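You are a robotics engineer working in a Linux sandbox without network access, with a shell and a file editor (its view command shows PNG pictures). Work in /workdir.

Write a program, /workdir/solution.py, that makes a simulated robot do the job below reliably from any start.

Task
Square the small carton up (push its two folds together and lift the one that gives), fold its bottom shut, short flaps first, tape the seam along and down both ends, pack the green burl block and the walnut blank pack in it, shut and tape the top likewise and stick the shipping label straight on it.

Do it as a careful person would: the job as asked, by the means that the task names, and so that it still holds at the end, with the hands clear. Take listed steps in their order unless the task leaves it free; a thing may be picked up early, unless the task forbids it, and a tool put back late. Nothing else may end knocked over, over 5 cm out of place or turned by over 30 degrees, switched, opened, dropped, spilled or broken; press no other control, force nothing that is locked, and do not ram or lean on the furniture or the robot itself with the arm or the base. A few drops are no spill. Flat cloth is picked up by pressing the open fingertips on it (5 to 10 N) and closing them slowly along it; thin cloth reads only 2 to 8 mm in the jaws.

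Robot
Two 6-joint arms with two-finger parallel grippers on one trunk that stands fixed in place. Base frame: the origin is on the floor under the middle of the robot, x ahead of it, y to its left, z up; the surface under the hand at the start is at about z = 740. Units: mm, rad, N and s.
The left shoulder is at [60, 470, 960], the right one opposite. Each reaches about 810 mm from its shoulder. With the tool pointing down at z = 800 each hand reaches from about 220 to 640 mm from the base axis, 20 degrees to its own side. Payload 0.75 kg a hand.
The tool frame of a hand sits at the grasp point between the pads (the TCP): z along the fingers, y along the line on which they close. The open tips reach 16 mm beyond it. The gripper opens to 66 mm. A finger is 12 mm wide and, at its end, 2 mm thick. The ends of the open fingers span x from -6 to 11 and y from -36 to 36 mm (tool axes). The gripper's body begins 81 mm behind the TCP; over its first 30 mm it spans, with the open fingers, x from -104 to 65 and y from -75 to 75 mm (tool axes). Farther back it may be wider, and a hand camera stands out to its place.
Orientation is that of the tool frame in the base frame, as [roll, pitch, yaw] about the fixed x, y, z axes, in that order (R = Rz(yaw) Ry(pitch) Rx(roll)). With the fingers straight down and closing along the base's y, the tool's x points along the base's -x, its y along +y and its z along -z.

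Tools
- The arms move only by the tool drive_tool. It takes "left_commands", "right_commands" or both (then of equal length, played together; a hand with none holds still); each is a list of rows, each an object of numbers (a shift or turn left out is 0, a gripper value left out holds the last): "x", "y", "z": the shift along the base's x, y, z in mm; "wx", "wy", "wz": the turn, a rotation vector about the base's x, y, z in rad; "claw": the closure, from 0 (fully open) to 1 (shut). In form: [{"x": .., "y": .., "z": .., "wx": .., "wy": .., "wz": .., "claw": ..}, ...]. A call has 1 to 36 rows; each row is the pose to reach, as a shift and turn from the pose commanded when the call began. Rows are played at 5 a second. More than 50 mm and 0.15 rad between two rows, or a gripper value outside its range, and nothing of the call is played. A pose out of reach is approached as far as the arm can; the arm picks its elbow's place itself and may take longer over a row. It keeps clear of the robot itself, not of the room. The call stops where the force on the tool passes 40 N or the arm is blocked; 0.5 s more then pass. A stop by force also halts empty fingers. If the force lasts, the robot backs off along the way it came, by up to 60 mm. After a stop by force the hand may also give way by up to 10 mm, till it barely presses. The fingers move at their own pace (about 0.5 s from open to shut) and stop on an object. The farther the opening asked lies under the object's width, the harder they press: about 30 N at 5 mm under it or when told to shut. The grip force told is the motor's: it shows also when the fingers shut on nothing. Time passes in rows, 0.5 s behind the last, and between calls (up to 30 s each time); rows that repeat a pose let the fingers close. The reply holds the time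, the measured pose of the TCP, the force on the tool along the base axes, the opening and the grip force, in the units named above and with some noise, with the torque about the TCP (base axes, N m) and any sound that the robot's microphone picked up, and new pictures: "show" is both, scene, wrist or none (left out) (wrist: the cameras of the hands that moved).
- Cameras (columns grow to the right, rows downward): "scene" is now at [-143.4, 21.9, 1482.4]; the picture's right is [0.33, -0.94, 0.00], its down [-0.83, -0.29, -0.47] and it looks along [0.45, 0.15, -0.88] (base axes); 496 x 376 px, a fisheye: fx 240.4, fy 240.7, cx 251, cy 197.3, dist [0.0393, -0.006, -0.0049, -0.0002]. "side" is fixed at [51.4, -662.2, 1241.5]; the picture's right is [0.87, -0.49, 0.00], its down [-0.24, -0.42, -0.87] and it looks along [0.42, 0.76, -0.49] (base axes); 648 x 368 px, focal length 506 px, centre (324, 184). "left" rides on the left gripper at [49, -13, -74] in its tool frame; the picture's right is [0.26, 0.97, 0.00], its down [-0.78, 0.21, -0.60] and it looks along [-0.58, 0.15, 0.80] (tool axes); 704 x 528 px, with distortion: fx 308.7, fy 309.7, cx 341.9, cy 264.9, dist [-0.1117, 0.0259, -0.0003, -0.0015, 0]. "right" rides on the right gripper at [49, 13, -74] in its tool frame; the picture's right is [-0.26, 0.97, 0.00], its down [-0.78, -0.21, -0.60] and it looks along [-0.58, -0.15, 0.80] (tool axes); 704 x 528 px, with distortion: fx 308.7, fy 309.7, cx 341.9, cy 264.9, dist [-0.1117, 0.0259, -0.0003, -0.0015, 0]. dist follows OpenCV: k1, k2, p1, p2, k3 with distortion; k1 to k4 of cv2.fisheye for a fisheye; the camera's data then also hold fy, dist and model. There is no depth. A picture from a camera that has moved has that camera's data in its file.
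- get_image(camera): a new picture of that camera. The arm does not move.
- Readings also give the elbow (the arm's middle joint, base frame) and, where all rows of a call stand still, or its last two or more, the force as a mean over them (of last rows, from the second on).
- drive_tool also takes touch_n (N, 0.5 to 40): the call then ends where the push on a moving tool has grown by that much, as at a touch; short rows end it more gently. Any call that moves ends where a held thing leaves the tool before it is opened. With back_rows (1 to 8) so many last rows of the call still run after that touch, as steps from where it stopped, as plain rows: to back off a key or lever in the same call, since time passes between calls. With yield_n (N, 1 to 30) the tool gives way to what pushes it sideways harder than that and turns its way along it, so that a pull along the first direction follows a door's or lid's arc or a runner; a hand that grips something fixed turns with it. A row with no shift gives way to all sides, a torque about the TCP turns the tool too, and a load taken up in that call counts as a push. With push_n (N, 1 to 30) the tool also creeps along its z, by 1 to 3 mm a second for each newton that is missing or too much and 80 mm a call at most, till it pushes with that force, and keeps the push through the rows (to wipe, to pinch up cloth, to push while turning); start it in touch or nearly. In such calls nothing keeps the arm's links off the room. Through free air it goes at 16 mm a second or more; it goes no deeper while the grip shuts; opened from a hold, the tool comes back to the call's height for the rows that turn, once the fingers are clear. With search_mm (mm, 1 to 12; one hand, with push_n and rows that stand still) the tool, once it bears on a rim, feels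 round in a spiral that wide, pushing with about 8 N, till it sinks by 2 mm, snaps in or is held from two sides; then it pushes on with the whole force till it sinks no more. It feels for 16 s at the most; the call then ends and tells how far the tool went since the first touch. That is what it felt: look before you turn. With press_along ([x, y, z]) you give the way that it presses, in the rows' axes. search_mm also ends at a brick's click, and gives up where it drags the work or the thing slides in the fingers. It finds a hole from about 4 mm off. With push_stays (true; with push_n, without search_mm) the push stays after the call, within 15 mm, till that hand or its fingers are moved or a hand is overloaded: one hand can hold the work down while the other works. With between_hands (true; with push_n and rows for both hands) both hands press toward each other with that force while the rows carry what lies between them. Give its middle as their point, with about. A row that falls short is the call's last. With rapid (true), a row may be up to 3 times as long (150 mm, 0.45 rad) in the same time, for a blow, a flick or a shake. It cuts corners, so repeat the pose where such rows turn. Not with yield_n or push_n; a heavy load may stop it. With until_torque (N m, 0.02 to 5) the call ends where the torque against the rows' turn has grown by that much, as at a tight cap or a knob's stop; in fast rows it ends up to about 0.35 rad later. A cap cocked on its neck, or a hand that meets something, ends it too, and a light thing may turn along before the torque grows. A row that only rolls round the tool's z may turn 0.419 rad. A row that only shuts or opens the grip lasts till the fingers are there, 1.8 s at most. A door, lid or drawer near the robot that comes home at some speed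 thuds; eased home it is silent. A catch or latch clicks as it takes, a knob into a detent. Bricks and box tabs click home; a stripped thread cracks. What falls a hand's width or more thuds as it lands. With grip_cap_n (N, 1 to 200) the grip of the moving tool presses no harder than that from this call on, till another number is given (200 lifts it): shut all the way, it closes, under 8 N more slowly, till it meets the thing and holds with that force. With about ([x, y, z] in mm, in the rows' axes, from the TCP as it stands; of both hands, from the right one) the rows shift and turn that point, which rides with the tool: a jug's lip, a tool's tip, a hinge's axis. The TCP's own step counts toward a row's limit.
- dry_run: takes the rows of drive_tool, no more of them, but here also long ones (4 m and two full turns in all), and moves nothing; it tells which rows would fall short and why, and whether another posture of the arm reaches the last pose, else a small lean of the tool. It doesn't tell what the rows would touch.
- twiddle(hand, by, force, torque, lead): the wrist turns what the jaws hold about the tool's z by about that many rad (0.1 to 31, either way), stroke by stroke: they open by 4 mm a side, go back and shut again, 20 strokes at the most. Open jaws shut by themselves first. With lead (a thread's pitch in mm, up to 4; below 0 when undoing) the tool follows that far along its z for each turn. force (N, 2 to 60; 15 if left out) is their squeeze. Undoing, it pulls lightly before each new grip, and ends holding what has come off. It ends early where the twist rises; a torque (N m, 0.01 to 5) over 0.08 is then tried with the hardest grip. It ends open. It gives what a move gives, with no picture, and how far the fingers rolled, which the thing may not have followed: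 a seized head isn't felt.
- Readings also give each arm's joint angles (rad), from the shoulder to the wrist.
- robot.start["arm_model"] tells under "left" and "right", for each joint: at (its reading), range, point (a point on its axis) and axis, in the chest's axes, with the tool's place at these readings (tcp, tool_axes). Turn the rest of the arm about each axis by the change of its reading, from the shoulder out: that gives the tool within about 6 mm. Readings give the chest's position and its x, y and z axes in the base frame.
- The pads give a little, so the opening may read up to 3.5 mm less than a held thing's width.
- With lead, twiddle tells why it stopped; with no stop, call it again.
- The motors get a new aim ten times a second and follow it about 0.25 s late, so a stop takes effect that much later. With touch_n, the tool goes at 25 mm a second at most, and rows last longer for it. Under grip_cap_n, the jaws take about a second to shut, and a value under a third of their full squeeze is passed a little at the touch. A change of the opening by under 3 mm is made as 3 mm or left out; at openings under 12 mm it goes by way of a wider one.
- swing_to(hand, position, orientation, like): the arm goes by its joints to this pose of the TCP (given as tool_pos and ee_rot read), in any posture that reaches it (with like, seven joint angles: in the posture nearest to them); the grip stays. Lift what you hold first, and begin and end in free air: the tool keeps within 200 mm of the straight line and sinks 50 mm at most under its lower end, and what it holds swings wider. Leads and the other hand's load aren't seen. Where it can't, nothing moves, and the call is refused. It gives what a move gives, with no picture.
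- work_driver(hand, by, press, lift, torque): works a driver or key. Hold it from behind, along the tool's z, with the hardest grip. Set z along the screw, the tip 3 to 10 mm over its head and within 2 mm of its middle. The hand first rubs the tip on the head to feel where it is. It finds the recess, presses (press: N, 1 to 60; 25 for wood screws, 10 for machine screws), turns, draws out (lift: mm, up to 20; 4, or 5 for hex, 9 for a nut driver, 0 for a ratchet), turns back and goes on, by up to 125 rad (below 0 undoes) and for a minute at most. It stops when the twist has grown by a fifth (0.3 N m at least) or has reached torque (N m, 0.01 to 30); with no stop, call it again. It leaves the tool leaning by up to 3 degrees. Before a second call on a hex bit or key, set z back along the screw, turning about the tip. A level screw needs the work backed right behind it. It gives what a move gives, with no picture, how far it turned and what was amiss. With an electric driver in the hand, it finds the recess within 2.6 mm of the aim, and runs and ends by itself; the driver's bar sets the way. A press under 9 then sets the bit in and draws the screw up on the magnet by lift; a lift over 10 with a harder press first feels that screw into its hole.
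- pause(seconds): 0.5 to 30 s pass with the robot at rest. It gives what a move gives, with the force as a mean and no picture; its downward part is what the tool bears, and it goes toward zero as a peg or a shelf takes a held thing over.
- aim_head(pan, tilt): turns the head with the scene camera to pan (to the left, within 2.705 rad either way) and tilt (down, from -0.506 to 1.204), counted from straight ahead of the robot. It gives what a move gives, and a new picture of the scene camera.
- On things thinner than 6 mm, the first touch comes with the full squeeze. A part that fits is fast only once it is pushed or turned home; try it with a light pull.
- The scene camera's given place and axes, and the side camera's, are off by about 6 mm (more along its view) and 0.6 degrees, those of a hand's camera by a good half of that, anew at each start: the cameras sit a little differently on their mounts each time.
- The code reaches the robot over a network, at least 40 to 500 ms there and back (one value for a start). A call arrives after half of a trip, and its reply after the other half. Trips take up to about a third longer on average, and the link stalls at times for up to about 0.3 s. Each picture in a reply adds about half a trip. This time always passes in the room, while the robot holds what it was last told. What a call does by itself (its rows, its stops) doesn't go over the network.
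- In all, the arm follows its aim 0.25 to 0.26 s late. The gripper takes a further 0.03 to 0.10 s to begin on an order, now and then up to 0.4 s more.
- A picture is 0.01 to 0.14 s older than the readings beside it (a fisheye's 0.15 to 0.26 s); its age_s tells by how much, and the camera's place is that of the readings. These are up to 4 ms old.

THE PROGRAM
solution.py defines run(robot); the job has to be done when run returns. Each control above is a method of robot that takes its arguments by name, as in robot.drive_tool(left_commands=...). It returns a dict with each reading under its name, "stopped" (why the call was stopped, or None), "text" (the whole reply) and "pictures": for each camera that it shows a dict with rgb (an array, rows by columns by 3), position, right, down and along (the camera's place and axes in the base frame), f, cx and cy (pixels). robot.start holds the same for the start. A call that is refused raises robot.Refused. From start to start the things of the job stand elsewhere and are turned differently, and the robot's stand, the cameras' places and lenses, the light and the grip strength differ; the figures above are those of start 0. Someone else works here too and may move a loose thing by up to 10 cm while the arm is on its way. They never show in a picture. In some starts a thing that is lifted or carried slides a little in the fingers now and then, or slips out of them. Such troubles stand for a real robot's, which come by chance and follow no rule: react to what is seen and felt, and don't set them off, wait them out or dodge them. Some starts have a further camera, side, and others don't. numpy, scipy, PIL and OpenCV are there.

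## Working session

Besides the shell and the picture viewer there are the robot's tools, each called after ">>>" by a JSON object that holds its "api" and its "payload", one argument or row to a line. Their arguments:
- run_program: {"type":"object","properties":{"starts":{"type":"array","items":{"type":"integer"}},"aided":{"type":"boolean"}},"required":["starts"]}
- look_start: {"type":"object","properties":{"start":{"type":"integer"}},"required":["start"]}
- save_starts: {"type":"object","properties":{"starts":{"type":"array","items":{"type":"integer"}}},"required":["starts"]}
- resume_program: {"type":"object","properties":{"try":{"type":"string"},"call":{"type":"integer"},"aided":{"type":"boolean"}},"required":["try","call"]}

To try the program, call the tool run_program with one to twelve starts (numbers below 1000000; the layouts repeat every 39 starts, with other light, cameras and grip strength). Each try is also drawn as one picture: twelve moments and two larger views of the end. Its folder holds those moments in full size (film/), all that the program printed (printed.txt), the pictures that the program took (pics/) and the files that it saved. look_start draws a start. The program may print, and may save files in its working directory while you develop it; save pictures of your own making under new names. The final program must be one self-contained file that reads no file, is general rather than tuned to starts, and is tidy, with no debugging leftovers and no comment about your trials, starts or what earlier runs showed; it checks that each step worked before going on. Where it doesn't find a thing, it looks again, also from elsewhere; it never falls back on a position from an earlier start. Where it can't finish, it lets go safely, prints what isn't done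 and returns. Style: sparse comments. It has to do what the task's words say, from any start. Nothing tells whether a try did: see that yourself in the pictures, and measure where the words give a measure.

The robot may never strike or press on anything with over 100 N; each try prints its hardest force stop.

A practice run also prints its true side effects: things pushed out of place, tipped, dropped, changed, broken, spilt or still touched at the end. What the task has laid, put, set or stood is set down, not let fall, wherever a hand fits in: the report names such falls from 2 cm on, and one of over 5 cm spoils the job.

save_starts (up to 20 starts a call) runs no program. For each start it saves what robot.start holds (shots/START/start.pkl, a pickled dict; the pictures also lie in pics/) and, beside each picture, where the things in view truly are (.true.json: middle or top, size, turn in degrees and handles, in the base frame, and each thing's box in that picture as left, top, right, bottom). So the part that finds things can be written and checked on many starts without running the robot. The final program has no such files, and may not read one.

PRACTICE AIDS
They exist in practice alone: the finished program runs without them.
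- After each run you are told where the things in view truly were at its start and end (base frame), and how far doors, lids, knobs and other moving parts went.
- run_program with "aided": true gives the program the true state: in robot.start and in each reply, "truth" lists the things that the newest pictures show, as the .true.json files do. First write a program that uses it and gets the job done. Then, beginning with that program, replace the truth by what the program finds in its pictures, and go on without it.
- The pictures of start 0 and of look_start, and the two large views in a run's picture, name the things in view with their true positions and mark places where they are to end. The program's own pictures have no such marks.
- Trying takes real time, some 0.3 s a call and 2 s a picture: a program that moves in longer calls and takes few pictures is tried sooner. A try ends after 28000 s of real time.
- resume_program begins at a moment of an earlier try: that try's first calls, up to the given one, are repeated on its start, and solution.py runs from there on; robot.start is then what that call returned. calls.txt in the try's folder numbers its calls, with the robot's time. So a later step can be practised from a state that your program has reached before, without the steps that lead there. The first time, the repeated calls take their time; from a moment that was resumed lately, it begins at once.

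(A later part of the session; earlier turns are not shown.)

```bash
cd /workdir && cat src/a_core.py src/b_robot.py src/c_carton.py
```

```text
import math
import re
from contextlib import suppress
from itertools import product

import cv2
import numpy as np
from scipy import ndimage
from scipy.spatial.transform import Rotation

X, Y, Z = np.eye(3)
DOWN = np.diag([-1.0, 1.0, -1.0])


class Failed(Exception):
    pass


def vec(*a):
    return np.array(a, float)


def unit(v):
    return np.asarray(v, float) / np.linalg.norm(v)


def rot(axis, deg):
    return Rotation.from_rotvec(unit(axis) * math.radians(deg)).as_matrix()


def rotvec(R):
    return Rotation.from_matrix(R).as_rotvec()


def from_rotvec(w):
    return Rotation.from_rotvec(w).as_matrix()


def pose(p=(0, 0, 0), R=np.eye(3)):
    T = np.eye(4)
    T[:3, :3], T[:3, 3] = R, p
    return T


def inv(T):
    return pose(-T[:3, :3].T @ T[:3, 3], T[:3, :3].T)


def apply(T, p):
    return np.asarray(p, float) @ T[:3, :3].T + T[:3, 3]


def shifted(T, d):
    return pose(T[:3, 3] + d, T[:3, :3])


def blend(A, B, s):
    w = rotvec(B[:3, :3] @ A[:3, :3].T)
    return pose(A[:3, 3] + s * (B[:3, 3] - A[:3, 3]), from_rotvec(s * w) @ A[:3, :3])


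def gap(A, B):
    return np.linalg.norm(B[:3, 3] - A[:3, 3]), np.linalg.norm(rotvec(B[:3, :3] @ A[:3, :3].T))


def aim(z, x):
    """Tool axes with the fingers along z and the camera's side as near to x as can be."""
    z = unit(z)
    y = unit(np.cross(z, x))
    return np.column_stack([np.cross(y, z), y, z])


def ry(a):
    c, s = math.cos(a), math.sin(a)
    return np.array([[c, 0, s], [0, 1, 0], [-s, 0, c]])


def rz(a):
    c, s = math.cos(a), math.sin(a)
    return np.array([[c, -s, 0], [s, c, 0], [0, 0, 1]])


def placed(x, y, z, yaw):
    return pose((x, y, z), rz(math.radians(yaw)))


def heading(T):
    return math.degrees(math.atan2(T[1, 0], T[0, 0]))


def outside(points, T, half):
    """How far points lie outside a box; below zero inside it."""
    e = np.abs(apply(inv(T), points)) - half
    return np.linalg.norm(np.maximum(e, 0), axis=-1) + np.minimum(e.max(-1), 0)


UPPER, CRANK, FORE, HAND = 305.9, 0.196, 300.0, 199.8
Q_LOW = vec(-3.05, -1.81, 0.035, -3.05, -1.83, -3.05)
Q_HIGH = vec(3.05, 1.22, 3.10, 3.05, 2.19, 3.05)
SIGN = {"left": -1, "right": 1}


def shoulder(side):
    return vec(60, -470 * SIGN[side], 960)


def forward(side, q, joints=False):
    s = SIGN[side]
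    R = rz(s * q[0])
    elbow = shoulder(side) + R @ ry(q[1] + CRANK) @ Z * UPPER
    R = R @ ry(q[1] + q[2])
    wrist = elbow + R[:, 2] * FORE
    R = R @ rz(s * q[3]) @ ry(q[4]) @ rz(s * q[5])
    T = pose(wrist + R[:, 2] * HAND, R)
    return (T, elbow, wrist) if joints else T


def inverse(side, T):
    """The joint sets, elbow up, that put the tool at T, whatever the joints' ranges."""
    s = SIGN[side]
    w = T[:3, 3] - T[:3, 2] * HAND - shoulder(side)
    c = (w @ w - UPPER ** 2 - FORE ** 2) / (2 * UPPER * FORE)
    if abs(c) >= 1:
        return []
    bend = math.acos(c)
    waist = math.atan2(w[1], w[0])
    q1 = math.atan2(math.hypot(w[0], w[1]), w[2]) - math.atan2(FORE * math.sin(bend), UPPER + FORE * c) - CRANK
    q2 = bend + CRANK
    M = (rz(waist) @ ry(q1 + q2)).T @ T[:3, :3]
    out = []
    for k in (1, -1):
        q3 = math.atan2(k * M[1, 2], k * M[0, 2])
        q5 = math.atan2(k * M[2, 1], -k * M[2, 0])
        out.append(vec(s * waist, q1, q2, s * q3, k * math.acos(np.clip(M[2, 2], -1, 1)), s * q5))
    return out


def nearest(side, T, q):
    """The joints that follow on from q when the tool goes to T."""
    sets = inverse(side, T)
    for p in sets:
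        p[[3, 5]] = q[[3, 5]] + (p[[3, 5]] - q[[3, 5]] + math.pi) % (2 * math.pi) - math.pi
    return min(sets, key=lambda p: np.abs(p - q).sum()) if sets else None


def margin(q):
    return min((q - Q_LOW).min(), (Q_HIGH - q).min(), q[2] - CRANK - 0.15, q[4] - 0.1)


def finely(poses):
    fine = poses[:1]
    for A, B in zip(poses, poses[1:]):
        n = math.ceil(max(gap(A, B)[0] / 40, gap(A, B)[1] / 0.15, 1))
        fine += [blend(A, B, (k + 1) / n) for k in range(n)]
    return fine


def follow(side, poses, q):
    """The joints along a path that begins at q, or None where it leaves the arm's reach."""
    way = []
    for T in finely(poses):
        q = nearest(side, T, q)
        if q is None:
            return None
        way.append(q)
    return np.array(way)


def ease(side, poses):
    """How far a path stays from the joints' ends and from a straight wrist, and the joints to begin it with."""
    sets = inverse(side, poses[0])
    way = follow(side, poses, sets[0]) if sets else None
    if way is None:
        return -9.0, None
    return min(0.3, *map(margin, way), 0.8 - np.abs(np.diff(way, axis=0)).max(initial=0)), way[0]


def posture(side, *poses):
    score, q = ease(side, list(poses))
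    if score < -0.08:
        raise Failed(f"the {side} hand can't reach {poses[-1][:3, 3].round()}")
    return q


class Camera:
    def __init__(self, picture, T=None):
        self.rgb = picture["rgb"]
        self.T = pose(picture["position"], np.column_stack([picture[k] for k in ("right", "down", "along")]))
        u, _, vt = np.linalg.svd(self.T[:3, :3])
        self.T[:3, :3] = u @ vt
        if T is not None:
            self.T = T
        self.K = np.array([[picture["f"], 0, picture["cx"]], [0, picture.get("fy", picture["f"]), picture["cy"]], [0, 0, 1.0]])
        self.fisheye = picture.get("model") == "fisheye"
        self.dist = np.array(picture.get("dist", np.zeros(5)), float)

    def pixels(self, p):
        """Pixels of points given in the camera's own frame."""
        z = np.maximum(p[..., 2], 1e-3)
        x, y = p[..., 0] / z, p[..., 1] / z
        r2 = x * x + y * y
        d = self.dist
        if self.fisheye:
            r = np.sqrt(r2) + 1e-9
            t = np.arctan(r)
            k = t * (1 + d[0] * t ** 2 + d[1] * t ** 4 + d[2] * t ** 6 + d[3] * t ** 8) / r
            u, v = x * k, y * k
        else:
            m = np.minimum(r2, 3.0)
            k = 1 + d[0] * m + d[1] * m ** 2 + d[4] * m ** 3
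            u = x * k + 2 * d[2] * x * y + d[3] * (m + 2 * np.minimum(x * x, 3))
            v = y * k + d[2] * (m + 2 * np.minimum(y * y, 3)) + 2 * d[3] * x * y
        return np.stack([self.K[0, 0] * u + self.K[0, 2], self.K[1, 1] * v + self.K[1, 2]], -1)

    def project(self, p):
        return self.pixels(apply(inv(self.T), p))

    def rays(self, px):
        px = np.asarray(px, float).reshape(-1, 1, 2)
        if self.fisheye:
            n = cv2.fisheye.undistortPoints(px, self.K, self.dist)
        else:
            n = cv2.undistortPointsIter(px, self.K, self.dist, None, None, (cv2.TERM_CRITERIA_COUNT, 20, 0))
        d = np.column_stack([n.reshape(-1, 2), np.ones(len(px))]) @ self.T[:3, :3].T
        return d / np.linalg.norm(d, axis=1, keepdims=True)

    def on_plane(self, px, point, normal=Z):
        d, o = self.rays(px), self.T[:3, 3]
        return o + d * (((point - o) @ normal) / (d @ normal))[:, None]


STIFFNESS = vec(90, 207, 225, 75, 140, 18)
SAG = vec(0, 10, 10.5, 0, 0, 0) / 1000
PLAY = vec(4.5, 6.5, 7, 5, 3.5, 4) / 1000
NO_FORCE = np.zeros(3)
CLUTTER = 815.0
HULL = np.array([(0, s * y, z, r) for s in (1, -1) for y, z, r in ((33, 8, 9), (40, -35, 16), (60, -96, 20), (20, -96, 25))]
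                + [(50, 0, -78, 20), (-82, 0, -115, 28), (-40, 0, -125, 20), (0, 0, -140, 35), (0, 0, -195, 40)], float)


def row(base, T, claw):
    d = T[:3, 3] - base[:3, 3]
    w = rotvec(T[:3, :3] @ base[:3, :3].T)
    out = dict(zip(("x", "y", "z", "wx", "wy", "wz"), map(float, (*d, *w))))
    if claw is not None:
        out["claw"] = float(claw)
    return out


def along_path(poses, p):
    """The pose on a path that lies nearest to the point p."""
    best = []
    for A, B in zip(poses, poses[1:]):
        d = B[:3, 3] - A[:3, 3]
        best.append(blend(A, B, np.clip((p - A[:3, 3]) @ d / max(d @ d, 1e-9), 0, 1)))
    return min(best, key=lambda T: np.linalg.norm(T[:3, 3] - p))


class Arm:
    """goal is where the tool is meant to be; cmd is what the soft joints are told so that it gets there."""

    def __init__(self, rig, side):
        self.rig, self.side = rig, side
        self.effort, self.trend, self.lost = NO_FORCE, np.zeros(6), True
        self.carry()
        self.cmd, self.goal = self.felt_command(), self.read

    def carry(self, weight=0.0, middle=(0, 0, 0), point=(0, 0, 0), balls=()):
        """What the hand holds: its weight, its middle, the point where efforts act and balls round it (tool frame)."""
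        self.weight, self.points = weight, np.array([middle, point], float)
        self.hull = np.vstack([HULL, *balls])

    def balls(self, q):
        T, elbow, wrist = forward(self.side, q, True)
        arm = [wrist + s * (elbow - wrist) for s in (0.2, 0.4, 0.6)]
        return np.vstack([apply(T, self.hull[:, :3]), arm]), np.append(self.hull[:, 3], [35] * 3)

    @property
    def read(self):
        r = self.rig.last
        return pose(r[self.side + "_tool_pos"], Rotation.from_euler("xyz", r[self.side + "_ee_rot"]).as_matrix())

    @property
    def q(self):
        return np.delete(np.array(self.rig.last[self.side + "_joint angles"], float), 2)

    @property
    def opening(self):
        return self.rig.last[self.side + "_finger_gap"]

    @property
    def force(self):
        return np.array(self.rig.last[self.side + "_contact_force"], float)

    @property
    def moment(self):
        return np.array(self.rig.last[self.side + "_moment"], float) * 1000

    def away(self, *shifts):
        """Poses at these shifts from the goal, cut short where the arm doesn't reach so far."""
        def reached(T):
            q = nearest(self.side, T, self.q)
            return q is not None and margin(q) > 0

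        cuts = ((1, 1, 1), (0.5, 0.5, 1), (0, 0, 1), (0, 0, 0.6), (0, 0, 0.3))
        return [next(filter(reached, (shifted(self.goal, np.multiply(d, cut)) for cut in cuts)), self.goal) for d in shifts]

    def command(self, q, effort, trend):
        loads, torque = np.array([Z * self.weight, effort]), 0
        if loads.any():
            p = apply(forward(self.side, q), self.points)
            torque = vec(*(np.sum((apply(forward(self.side, q + d), self.points) - p) * loads) * 10 for d in np.eye(6) * 1e-4))
        return forward(self.side, q - SAG + PLAY * trend + torque / STIFFNESS)

    def felt_command(self):
        return self.command(nearest(self.side, self.read, self.q), -self.force - Z * self.weight, 0)

    def gave_up(self, cmd):
        """After lagging far behind, the robot drops its command; the motors' force tells whether it has."""
        felt, told = self.felt_command()[:3, 3] - self.read[:3, 3], cmd[:3, 3] - self.read[:3, 3]
        return math.hypot(*told[:2]) > 18 and felt[:2] @ told[:2] < 0.35 * told[:2] @ told[:2]

    def commands(self, steps):
        q, out = nearest(self.side, self.goal, self.q), []
        q = self.q if q is None else q
        for T, effort in steps:
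            new = nearest(self.side, T, q)
            if new is None or margin(new) < -0.05:
                raise Failed(f"the {self.side} hand can't reach {T[:3, 3].round()}")
            self.trend, q = np.clip(self.trend + (new - q) / 0.004, -1, 1), new
            out.append(self.command(q, effort, self.trend))
        return out


class Rig:
    def __init__(self, robot):
        self.robot, self.last = robot, robot.start
        self.left, self.right = Arm(self, "left"), Arm(self, "right")
        self.obstacles, self.sounds = {}, []

    def call(self, name, **args):
        try:
            reply = getattr(self.robot, name)(**args)
        except self.robot.Refused as why:
            raise Failed(f"{name} was refused: {why}")
        if "left_tool_pos" in reply:
            self.last = reply
        self.sounds += [str(v) for k, v in reply.items() if "heard" in k]
        return reply

    def play(self, commands, gaps, **options):
        """Send lists of commanded poses of equal length; returns why it was stopped, or None."""
        arms = list(commands)
        rows = {a: [] for a in arms}
        for i in range(len(commands[arms[0]])):
            at = {a: rows[a][-1] if rows[a] else a.cmd for a in arms}
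            n = max(1, *(math.ceil(max(d / 49, w / 0.147)) for d, w in (gap(at[a], commands[a][i]) for a in arms)))
            for a in arms:
                rows[a] += [blend(at[a], commands[a][i], (k + 1) / n) for k in range(n)]
        total = len(rows[arms[0]])
        size = math.ceil(total / math.ceil(total / 36))
        claws = {a: 1 - g / 66 for a, g in gaps.items() if g is not None}
        lists = {a.side + "_commands": [row(a.cmd, T, claws.get(a)) for T in rows[a][:size]] for a in arms}
        reply = self.call("drive_tool", **lists, **options)
        stop = reply["stopped"] or ""
        for a in arms:
            played = [a.cmd] + rows[a][:size]
            short = any(key.startswith(a.side + " hand") and "reach" in key for key in reply)
            if "row's line" in stop:
                a.cmd, a.lost = along_path(played, a.read[:3, 3]), True
            elif stop or short or a.gave_up(played[-1]):
                a.cmd, a.lost = a.felt_command(), True
            else:
                a.cmd = played[-1]
        if "left the tool" in stop:
            size, stop = int(re.search(r"\d+", stop)[0]), ""
        if stop or size == total:
            return stop
        return self.play({a: rows[a][size:] for a in arms}, gaps, **options)

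    def drive(self, paths, gaps={}, efforts={}, speed=150.0, spin=0.6, hold=0, **options):
        """Take the tools through lists of poses while they exert forces (one for all poses, or one for each).

        Returns whether it ended at a touch that was asked for."""
        arms = list(paths)
        steps = {a: [] for a in arms}
        at = {a: (a.goal, a.effort) for a in arms}
        for i in range(len(paths[arms[0]])):
            to = {a: (paths[a][i], np.broadcast_to(efforts.get(a, NO_FORCE), (len(paths[a]), 3))[i]) for a in arms}
            n = 1
            for a in arms:
                d, w = gap(at[a][0], to[a][0])
                ramp = np.linalg.norm(to[a][1] - at[a][1]) / 4
                n = max(n, math.ceil(max(d / min(speed / 5, 40), w / min(spin / 5, 0.125), ramp) - 1e-6))
            for a in arms:
                steps[a] += [(blend(at[a][0], to[a][0], s), at[a][1] + s * (to[a][1] - at[a][1])) for s in np.arange(1, n + 1) / n]
            at = to
        commands = {a: a.commands(steps[a] + steps[a][-1:] * hold) for a in arms}
        stop = self.play(commands, gaps, **options)
        for a in arms:
            a.goal, a.effort = (a.read, NO_FORCE) if stop else at[a]
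        if stop and "as much as was asked" not in stop:
            raise Failed(stop)
        return bool(stop)

    def go(self, arm, *poses, opening=None, effort=NO_FORCE, **options):
        return self.drive({arm: list(poses) or [arm.goal]}, {arm: opening}, {arm: effort}, **options)

    def seat(self, arm, effort):
        """Press with this force wherever the surface turns out to be; returns the shift from where it was expected."""
        way, total = unit(effort), np.zeros(3)
        for _ in range(3):
            self.go(arm, effort=effort)
            slack = (apply(arm.read, arm.points[1]) - apply(arm.goal, arm.points[1])) @ way
            note('     slack %.1f F %s' % (slack, arm.force))
            if abs(slack) < 1.5:
                break
            slack = np.clip(slack, -8, 8)
            arm.goal, total = shifted(arm.goal, slack * way), total + slack * way
        return total

    def room(self, arm, q, others):
        """The distances of an arm from the things on the table, from each obstacle and from other balls."""
        p, r = arm.balls(q)
        out = [p[:, 2] - CLUTTER] + [outside(p, *box) for box in self.obstacles.values()]
        out += [(np.linalg.norm(p[:, None] - c, axis=2) - s).min(1) for c, s in others]
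        return (np.array(out) - r).min(1)

    def route(self, arm, start, end, others):
        """Joints from start to end; the hand rises and draws in at either end as far as it must to pass clear."""
        legs = []
        for q in (start, end):
            T = forward(arm.side, q)
            home = unit((shoulder(arm.side) + 150 * X - T[:3, 3]) * (1, 1, 0))
            steps = ((0, 0), (50, 0), (40, 70), (110, 60), (110, 160), (190, 160))
            ways = [follow(arm.side, [T, shifted(T, up * Z + min(up, back) / 3 * home), shifted(T, up * Z + back * home)], q) for up, back in steps]
            legs.append([w if k else w[:1] for k, w in enumerate(ways) if w is not None and (k == 0 or min(map(margin, w)) > 0)])
        wanted = np.minimum(np.minimum(self.room(arm, start, others), self.room(arm, end, others)) - 3, 25)
        best = (-np.inf, None)
        for _, i, j in sorted((i + j, i, j) for i in range(len(legs[0])) for j in range(len(legs[1]))):
            out, back = legs[0][i], legs[1][j][::-1]
            n = math.ceil(np.abs(back[0] - out[-1]).max() / 0.12) + 1
            way = np.vstack([out, np.linspace(out[-1], back[0], n + 1)[1:-1], back])
            best = max(best, (min((self.room(arm, q, others) - wanted).min() for q in way), way), key=lambda b: b[0])
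            if best[0] >= 0:
                break
        return best[1]

    def travel(self, targets, gaps={}):
        """Go to poses in free air, or to given joint angles."""
        starts = {a: nearest(a.side, a.goal, a.q) for a in (self.left, self.right)}
        ends = {**starts, **{a: T if np.ndim(T) == 1 else posture(a.side, T) for a, T in targets.items()}}
        ways = {a: self.route(a, starts[a], ends[a], [b.balls(q[b]) for q in (starts, ends) for b in q if b is not a]) for a in targets}
        n = max(len(w) for w in ways.values())
        paths = {a: [forward(a.side, w[min(i, len(w) - 1)]) for i in range(1, n)] for a, w in ways.items()}
        self.drive(paths, gaps, speed=200.0)
        for a in targets:
            if a.lost:
                self.swing(a, a.goal)

    def swing(self, arm, T, like=None):
        q = nearest(arm.side, T, arm.q if like is None else like)
        if q is None:
            raise Failed(f"the {arm.side} hand can't reach {T[:3, 3].round()}")
        arm.trend = np.clip((q - arm.q) / 0.004, -1, 1)
        cmd = arm.command(q, NO_FORCE, arm.trend)
        reply = self.call("swing_to", hand=arm.side, position=[float(a) for a in cmd[:3, 3]],
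                          orientation=[float(a) for a in Rotation.from_matrix(cmd[:3, :3]).as_euler("xyz")],
                          like=[float(a) for a in np.insert(q, 2, 0)])
        arm.effort, arm.lost = NO_FORCE, bool(reply["stopped"])
        arm.cmd, arm.goal = (arm.felt_command(), arm.read) if arm.lost else (cmd, T)
        if arm.lost:
            raise Failed(reply["stopped"])

    def picture(self, name):
        return self.robot.get_image(camera=name)["pictures"][name]


TABLE = 740.0
LONG, SHORT, DEEP, FLAP, CARD = 220.0, 150.0, 101.0, 76.0, 3.6
LYING = np.array([[0, 0, 1], [1, 0, 0], [0, 1, 0.0]])


def panels(angle=90.0, upper=(0, 0, 0, 0), lower=(0, 0, 0, 0)):
    """Pose and half sizes of the walls, the upper and the lower flaps, each four in the order -y, +x, +y, -x.

    The carton's frame has x along the seam and z along the tube; a panel's z points outward."""
    a = math.radians(angle)
    d = vec(-math.cos(a), math.sin(a), 0) * SHORT / 2
    corners = [-X * LONG / 2 - d, X * LONG / 2 - d, X * LONG / 2 + d, -X * LONG / 2 + d]
    walls, flaps = [], {1: [], -1: []}
    for i in range(4):
        p, q = corners[i], corners[(i + 1) % 4]
        along, half = unit(q - p), np.linalg.norm(q - p) / 2
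        out, reach = np.cross(along, Z), DEEP / 2 - CARD * (i % 2)
        walls.append((pose((p + q) / 2 + out * CARD / 2, np.column_stack([along, Z, out])), vec(half, reach, CARD / 2)))
        for s, bends in ((1, upper), (-1, lower)):
            b = math.radians(bends[i])
            up, face = s * Z * math.cos(b) - out * math.sin(b), out * math.cos(b) + s * Z * math.sin(b)
            middle = (p + q) / 2 + s * Z * reach + up * FLAP / 2 + face * CARD / 2
            flaps[s].append((pose(middle, np.column_stack([np.cross(up, face), up, face])), vec(half - 3, FLAP / 2, CARD / 2)))
    return walls + flaps[1] + flaps[-1]


class Carton:
    """It lies on a long wall, stands on its open flaps, or stands on its shut bottom.

    The state holds x, y, yaw, the walls' angle, a rise and the four upper flaps' angles."""

    def __init__(self, stance, state):
        self.stance, self.state = stance, np.array(state, float)
        x, y, self.yaw, self.angle, rise = self.state[:5]
        self.flaps = self.state[5:]
        self.base = placed(x, y, TABLE + rise, self.yaw)
        a = math.radians(self.angle)
        self.frame = self.base @ {"lying": pose((0, -SHORT / 2 * math.cos(a), CARD + SHORT / 2 * math.sin(a)), LYING),
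                                  "on flaps": pose((FLAP + DEEP / 2) * Z), "on bottom": pose((CARD + DEEP / 2) * Z)}[stance]
        self.rim = shifted(self.frame, DEEP / 2 * Z)
        self.lower = np.full(4, 90.0 if stance == "on bottom" else 0.0)
        self.panels = [(self.frame @ T, half) for T, half in panels(self.angle, self.flaps, self.lower)]

    @staticmethod
    def at(stance, T, flaps=(0, 0, 0, 0), angle=90):
        return Carton(stance, (*T[:2, 3], heading(T), angle, 0, *flaps))

    def bounds(self):
        p = apply(inv(self.base), np.vstack([apply(T, CORNERS * half) for T, half in self.panels]))
        return self.base @ pose((p.max(0) + p.min(0)) / 2), (p.max(0) - p.min(0)) / 2

    def edges(self):
        edges, weights = [], []
        for i, (T, (hx, hy, _)) in enumerate(self.panels[:8 if self.stance == "on bottom" else 12]):
            n, wall = 4 if i % 2 else 6, i < 4
            edges.append(rectangle(T, hx + CARD / 2 * wall, hy + CARD / 2 * wall, (n, 3, n, 0) if wall else (0, 2, n, 2)))
            if wall:
                weights += [abs(self.lower[i]) > 15] * n + [1] * 3 + [abs(self.flaps[i]) > 15] * n
            else:
                weights += [0.6] * 2 + [1] * n + [0.6] * 2
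        return np.vstack(edges), np.array(weights, float), [(T, vec(hx - 2, hy - 2 + 2 * (i < 4), 0.4)) for i, (T, (hx, hy, _)) in enumerate(self.panels)]
```

```bash
cd /workdir && sed -n 1,300p src/e_moves.py
```

```text
def tilted(side, tilt, turn=0):
    """Fingers leaning in from the arm's own side. Turn 0 closes along y, 90 has the camera outside, -90 inside."""
    s = SIGN[side]
    return rot(X, s * tilt) @ rot(Z, s * turn) @ DOWN


def leaning(toward, tilt, camera=-X):
    """Tool axes with the wrist leaning by tilt toward a level direction."""
    return aim(-(Z * math.cos(math.radians(tilt)) + unit(toward) * math.sin(math.radians(tilt))), camera)


def tip(p, R, offset=(0, 0, 16)):
    return pose(np.asarray(p, float) - R @ np.asarray(offset, float), R)


def clearance(path, boxes):
    """How far the body of the hand stays from these boxes."""
    body = HULL[HULL[:, 2] < -70]
    p = np.array([apply(T, body[:, :3]) for T in path])
    return min(((outside(p, *box) - body[:, 3]).min() for box in boxes), default=99.0)


def best(choices, score, enough=0.2):
    """The first choice that scores well enough, or else the least bad one."""
    tried = []
    for choice in choices:
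        tried.append((score(choice), choice))
        if tried[-1][0] >= enough:
            break
    return max(tried, key=lambda t: t[0])[1]


def comfort(paths, boxes=()):
    """How well hands can follow their paths; below zero, they strain or graze something."""
    return min(min(e + 9 * min(e, 0), clearance(path, boxes) / 60) for side, path in paths.items() for e in ease(side, path)[:1])


def easiest(side, paths, boxes=()):
    return best(paths, lambda path: comfort({side: path}, boxes))


def rest(rig, *arms):
    rig.travel({a: pose((270, -420 * SIGN[a.side], 1090), DOWN) for a in arms or (rig.left, rig.right)})


def drag(rig, C, D, boxes):
    """Slide the flat carton from the pose C to D under the fingertips of both hands."""
    way = [shifted(C, 60 * Z), shifted(C, 12 * Z)] + [blend(C, D, s) for s in np.linspace(0, 1, 6)]

    def choices(side, places, tilts):
        home = (shoulder(side) - way[4][:3, 3]) * (1, 1, 0)
        for tilt, place, turn, s in product(tilts, places, (0, -15, 15, 30), (1, -1)):
            toward = rot(Z, turn) @ home
            yield [tip(apply(W, place), leaning(toward, tilt, s * toward)) for W in way]

    paths = {rig.left: easiest("left", choices("left", ((0, 40, 10), (-50, 70, 9), (-100, 50, 9), (-105, 90, 9)), (30, 38, 44, 50)), boxes),
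             rig.right: easiest("right", choices("right", ((0, -170, 12), (-40, -170, 12)), (20, 32)), boxes)}
    rig.travel({a: posture(a.side, *p) for a, p in paths.items()}, {a: 14 for a in paths})
    rig.drive({a: p[1:2] for a, p in paths.items()})
    rig.drive({a: p[2:3] for a, p in paths.items()}, efforts={a: -8 * Z for a in paths}, speed=40)
    pull = unit(D[:3, 3] - C[:3, 3] + 1e-6) * 4 - 8 * Z
    rig.drive({a: p[3:] for a, p in paths.items()}, efforts={a: pull for a in paths}, speed=80)
    rig.drive({a: a.away(0, 30 * Z, 130 * Z - SIGN[a.side] * 140 * Y) for a in paths})


def fold_at(deg):
    """The right fold in the flat carton's frame when the walls stand at deg, and the way from it to the left fold."""
    a = math.radians(deg)
    p = vec(0, -LONG / 2 - SHORT * math.cos(a), CARD + SHORT * math.sin(a))
    return p, unit(vec(0, LONG / 2, CARD) - p)


def left_stop(C, y, z, tilt=39):
    return C @ tip((0, y, z), tilted("left", tilt, -90), (3.5, 0, 16))


def crack_open(rig, C, effort):
    """Push the folds together and lift the right one."""
    L, R = rig.left, rig.right
    ey, edges = C[:3, 1], {L: vec(3.5, 0, 16), R: vec(-3.5, 0, 16)}

    def right(y, z, tilt=17):
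        return C @ tip((0, y, z), tilted("right", tilt, 90), edges[R])

    def places():
        return [apply(inv(C), apply(a.read, edges[a])) for a in (L, R)]

    rig.travel({L: left_stop(C, 124, 70, 26), R: right(-277, 70)}, {L: 40, R: 40})
    rig.drive({L: [left_stop(C, 124, 14, 26)], R: [right(-277, 14)]})
    for a in (L, R):
        rig.go(a, shifted(a.goal, -28 * Z), touch_n=4)
    rig.drive({L: [L.goal], R: [R.goal]}, efforts={L: -12 * Z, R: -4 * Z})
    l, r = places()
    rig.go(R, right(-238, r[2]), effort=4 * ey - 3 * Z, speed=30)
    l[1], r[1] = (p[1] for p in places())
    stop = left_stop(C, *l[1:], 26)
    rig.drive({L: [stop], R: [right(*r[1:])]}, efforts={L: -effort * ey - 14 * Z, R: effort * ey - 3 * Z}, speed=25)
    state(rig, 'pressed %s %s' % (l, r))
    if L.force @ ey < 10 or R.force @ ey > -10:
        raise Failed("a finger slid over its fold")
    angles, forces = [8, 14, 22, 32, 42, 50], [effort, effort, 24, 20, 18, 18]
    arc = {t: right(*(r + fold_at(t)[0] - fold_at(2)[0])[1:], 17 - 0.3 * t) for t in angles}
    rig.drive({L: [stop] * 6, R: list(arc.values())}, speed=45,
              efforts={L: [-f * ey - 12 * Z for f in forces], R: [f * C[:3, :3] @ fold_at(t)[1] for t, f in zip(angles, forces)]})
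    snap(rig, 'arc')
    rig.drive({L: [stop] * 3, R: [arc[32], arc[22], arc[14]]}, speed=80,
              efforts={L: [-f * ey - 10 * Z for f in (10, 6, 3)], R: [f * ey for f in (10, 6, 0)]})
    rig.drive({L: [shifted(stop, 15 * ey + 10 * Z), left_stop(C, 150, 70)], R: [shifted(arc[14], -35 * ey), shifted(arc[14], 60 * Z - 55 * ey)]})


def fork(C, deg, width=40, back=0):
    """The right hand with a finger on either side of the raised fold."""
    tilt = np.interp(deg, (95, 140), (40, 22))
    t, a = math.radians(tilt), math.radians(max(deg, 90 - tilt))
    upper = fold_at(deg)[0] + vec(0, width * (math.cos(t) + math.sin(t) / math.tan(a)) - 3, CARD)
    return C @ tip(upper, tilted("right", tilt), (0, width / 2, 16 + back))


def raise_walls(rig, C, angle):
    """Push the raised fold up against the left hand's stop, then pin the carton down and take that hand away."""
    L, R = rig.left, rig.right
    ey = C[:3, 1]
    rig.travel({L: left_stop(C, 122, 70), R: shifted(fork(C, angle, back=55), -10 * ey)}, {L: 40, R: 40})
    rig.drive({L: [left_stop(C, 122, 14)], R: [shifted(fork(C, angle), -10 * ey)]}, speed=60)
    rig.go(L, shifted(L.goal, -28 * Z), touch_n=4)
    C, stop = shifted(C, 7 * ey), L.goal
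    angles = angle + (86 - angle) * vec(0, 0.07, 0.18, 0.38, 0.6, 0.8, 1)
    forces = [6, 12, 13, 14, 14, 13, 12]
    rig.drive({L: [stop] * 7, R: [fork(C, t) for t in angles]}, speed=70,
              efforts={L: [-0.6 * f * ey - 12 * Z for f in forces], R: [f * C[:3, :3] @ fold_at(t)[1] for t, f in zip(angles, forces)]})
    snap(rig, 'raised')
    if gap(R.read, R.goal)[0] > 16 and R.force @ ey < -12:
        raise Failed("the walls jam")
    rig.go(R, fork(C, 89), effort=7 * ey - 20 * Z, speed=40)
    rig.go(L, *L.away(0, 10 * ey + 12 * Z, 40 * ey + 75 * Z, 190 * ey + 170 * Z))
    return C


def overbend(rig, C, seconds):
    """The creases spring back, so the walls are pressed over as far as they go."""
    R, ey = rig.right, C[:3, 1]
    angles = np.linspace(100, 146, 5)
    rig.drive({R: [fork(C, t) for t in angles]}, efforts={R: [5 * ey - np.interp(t, (100, 120), (18, 12)) * Z for t in angles]}, speed=60)
    rig.call("pause", seconds=seconds)
    snap(rig, 'over')
    rig.go(R, *[fork(C, t) for t in np.linspace(146, 80, 6)[1:]], fork(C, 80, back=60), speed=80)


def pin_down(rig, C, angle):
    R = rig.right
    rig.travel({R: fork(C, angle, back=55)}, {R: 40})
    rig.go(R, fork(C, angle), speed=60)
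    rig.go(R, effort=-10 * Z)
    rig.go(R, fork(C, 93), effort=7 * C[:3, 1] - 20 * Z, speed=40)
    return C


def tumble_paths(start, end, width, top, angles, tilts, skew=0):
    """Both hands' ways, and the directions that they squeeze in."""
    way = [(blend(start, end, s) @ pose(R=rot(Y, np.interp(s, (0, 1), angles))), np.interp(s, (0, 1), tilts)) for s in np.linspace(0, 1, 9)]
    way = way[:1] + [(shifted(W, (top - W[2, 3]) * Z), t) for W, t in way] + [(shifted(way[-1][0], -3 * Z), tilts[1])]
    paths = {a: [W @ tip((0, -s * width / 2, s * skew / 2), tilted(a, t, 90)) for W, t in way] for a, s in SIGN.items()}
    inward = {a: np.array([s * W[:3, 1] for W, t in way]) for a, s in SIGN.items()}
    return {a: [shifted(p[0], -d * inward[a][0] + up * Z) for d, up in ((28, 85), (20, 10))] + p for a, p in paths.items()}, inward


def tumble(rig, *plan, squeeze=16):
    """Squeeze the carton between both hands and tip it over about y.

    It goes between level frames midway between the fingertips; at an angle of 0 the hands lie flat.
    With a skew the right hand takes it higher than the left, which keeps loose walls from folding back."""
    L, R = rig.left, rig.right
    paths, inward = ({a: d[a.side] for a in (L, R)} for d in tumble_paths(*plan))
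    rig.travel({a: posture(a.side, *p) for a, p in paths.items()}, {L: 50, R: 50})
    rig.drive({a: p[1:2] for a, p in paths.items()})
    rig.drive({a: p[2:3] for a, p in paths.items()}, speed=50)
    rig.drive({a: p[2:3] for a, p in paths.items()}, efforts={a: squeeze * f[0] for a, f in inward.items()})
    state(rig, 'squeezed')
    rig.drive({a: p[3:-1] for a, p in paths.items()}, efforts={a: squeeze * f[1:-1] for a, f in inward.items()}, speed=120)
    snap(rig, 'turned')
    rig.drive({a: p[-1:] for a, p in paths.items()}, efforts={a: squeeze * f[-1] for a, f in inward.items()}, speed=50)
    rig.drive({a: a.away(0, -25 * f[-1] + 8 * Z, -70 * f[-1] + 130 * Z) for a, f in inward.items()})


def on_flap(B, out, deg, r, off=0.0):
    """A point on the outer face of the flap that looks out along this axis of the rim B, when it is folded in by deg."""
    b = math.radians(deg)
    hinge = out * SHORT / 2 if out[1] else out * LONG / 2 - Z * CARD
    up, face = Z * math.cos(b) - out * math.sin(b), out * math.cos(b) + Z * math.sin(b)
    return apply(B, hinge + up * r + face * CARD + out * off)


def sliding(A, B):
    return [shifted(blend(A, B, s), 6 * Z) for s in np.linspace(0, 1, 7)] + [B]


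def flap_grip(stations, angle):
    """The right hand's path for taking the long flap on the -y side and leading the rim through these frames."""
    hinge = pose((0, -SHORT / 2 - CARD / 2, 0), rot(X, -angle))
    way = stations[:1] + [W for A, B in zip(stations, stations[1:]) for W in sliding(A, B)]
    grips = [hinge @ pose(52 * Z, rot(Z, turn) @ DOWN @ rot(Y, slant)) for slant in (0, -20, 20) for turn in (0, 180)]
    return easiest("right", ([way[0] @ G @ pose(-60 * Z)] + [W @ G for W in way] + [way[-1] @ G @ pose(-60 * Z)] for G in grips))


def take_flap(rig, stations, angle):
    """Returns the tool's pose in the frame of the rim."""
    R, path = rig.right, flap_grip(stations, angle)
    rig.travel({R: posture("right", *path)}, {R: 60})
    rig.go(R, path[1], speed=100)
    rig.go(R, opening=0, hold=6, grip_cap_n=20)
    state(rig, 'flap')
    return inv(stations[0]) @ path[1]


def slide(rig, G, B):
    R = rig.right
    rig.go(R, *[W @ G for W in sliding(R.goal @ inv(G), B)], speed=100)


def release_flap(rig):
    R = rig.right
    rig.go(R, opening=50, hold=3)
    rig.go(R, R.goal @ pose(-65 * Z))


def flap_paths(B, left, steps, width, pad=1, slants=(0, 15, -15, 28, -28), shift=0):
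    """Both hands' ways for pushing two opposite flaps with the outer (1) or the inner (-1) finger's pad.

    A step holds the flap's angle, the radius of the touch, a distance off the flap and the tool's tilt."""
    paths = {}
    for side, out in (("left", left), ("right", -left)):
        way, choices = B[:3, :3] @ out, []
        camera = np.cross(Z, way)
        camera *= np.sign(camera @ (shoulder(side) - B[:3, 3]))
        for slant in slants:
            for c in (camera, -camera):
                axes = [leaning(way, step[3], c) @ rot(Y, -slant) for step in steps]
                finger = vec(0, np.sign(axes[0][:, 1] @ way) * pad * width / 2, 16)
                choices.append([tip(on_flap(B, out, *step[:3]) - c * shift, A, finger) for step, A in zip(steps, axes)])
        paths[side] = easiest(side, choices)
    return paths


def spread_paths(B):
    steps = [(0, 115, -16, 25), (0, 56, -16, 25)] + [(5 - t, 56, 0, 25 + t / 10) for t in (10, 30, 55, 80)] + [(-30, 58, 0, 28), (-15, 125, 0, 25)]
    return flap_paths(B, Y, steps, 44, -1)


def short_paths(B):
    steps = ((0, 105, 17, 24), (0, 56, 17, 24), (0, 56, 0, 24), (25, 56, 0, 24), (50, 54, 0, 24), (75, 50, 0, 24),
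             (100, 46, 0, 24), (125, 48, 0, 18), (145, 50, 0, 12), (160, 50, 0, 10), (125, 48, 0, 18), (95, 48, 0, 24), (20, 70, 0, 24), (-10, 95, 0, 24))
    return flap_paths(B, -X, steps, 36, slants=(10, 15), shift=9)


def long_paths(B, flare):
    steps = [(-flare, 110, 15, 28), (-flare, 56, 15, 28)] + [(t, 56, 0, 28) for t in np.linspace(-flare, 0, 3)]
    return flap_paths(B, Y, steps + [(25, 56, 0, 30), (50, 52, 0, 36), (72, 46, 0, 42), (92, 40, 0, 44)], 30)


def approach(rig, paths, opening):
    paths = {a: paths[a.side] for a in (rig.left, rig.right)}
    rig.travel({a: posture(a.side, *p) for a, p in paths.items()}, {a: opening for a in paths})
    return paths


def spread_flaps(rig, B):
    paths = approach(rig, spread_paths(B), 44)
    rig.drive({a: p[1:-2] for a, p in paths.items()}, speed=80, hold=5)
    rig.drive({a: p[-2:] for a, p in paths.items()})


def fold_short_flaps(rig, B, seconds):
    """The flaps are held far down inside until their creases have set."""
    paths = approach(rig, short_paths(B), 36)
    rig.drive({a: p[1:5] for a, p in paths.items()}, speed=80)
    outward = {a: SIGN[a.side] * B[:3, 0] for a in paths}
    rig.drive({a: p[5:10] for a, p in paths.items()}, speed=80,
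              efforts={a: [7 * (math.sin(t) * d - math.cos(t) * Z) for t in np.radians([0, 10, 35, 55, 70])] for a, d in outward.items()})
    rig.call("pause", seconds=seconds)
    snap(rig, 'short140')
    rig.drive({a: p[10:] for a, p in paths.items()})


def fold_long_flaps(rig, B, flare):
    paths = approach(rig, long_paths(B, flare), 30)
    rig.drive({a: p[1:] for a, p in paths.items()}, speed=80)
    rig.drive({a: p[-1:] for a, p in paths.items()}, efforts={a: -8 * Z for a in paths}, hold=2)
    snap(rig, 'long90')


def straddling(B):
    toward = B[:3, :3] @ rot(Z, -20) @ -X
    axes = leaning(toward, 28, toward)
    finger = vec(0, 35 * np.sign(axes[:, 1] @ B[:3, 1]), 16)
    steps = ((30, 50, 40), (35, 50, 5), (55, 47, 0), (75, 44, 0), (90, 42, 0))
    return [tip(on_flap(B, Y, *step) - 56 * B[:3, 0], axes, finger) for step in steps]
```

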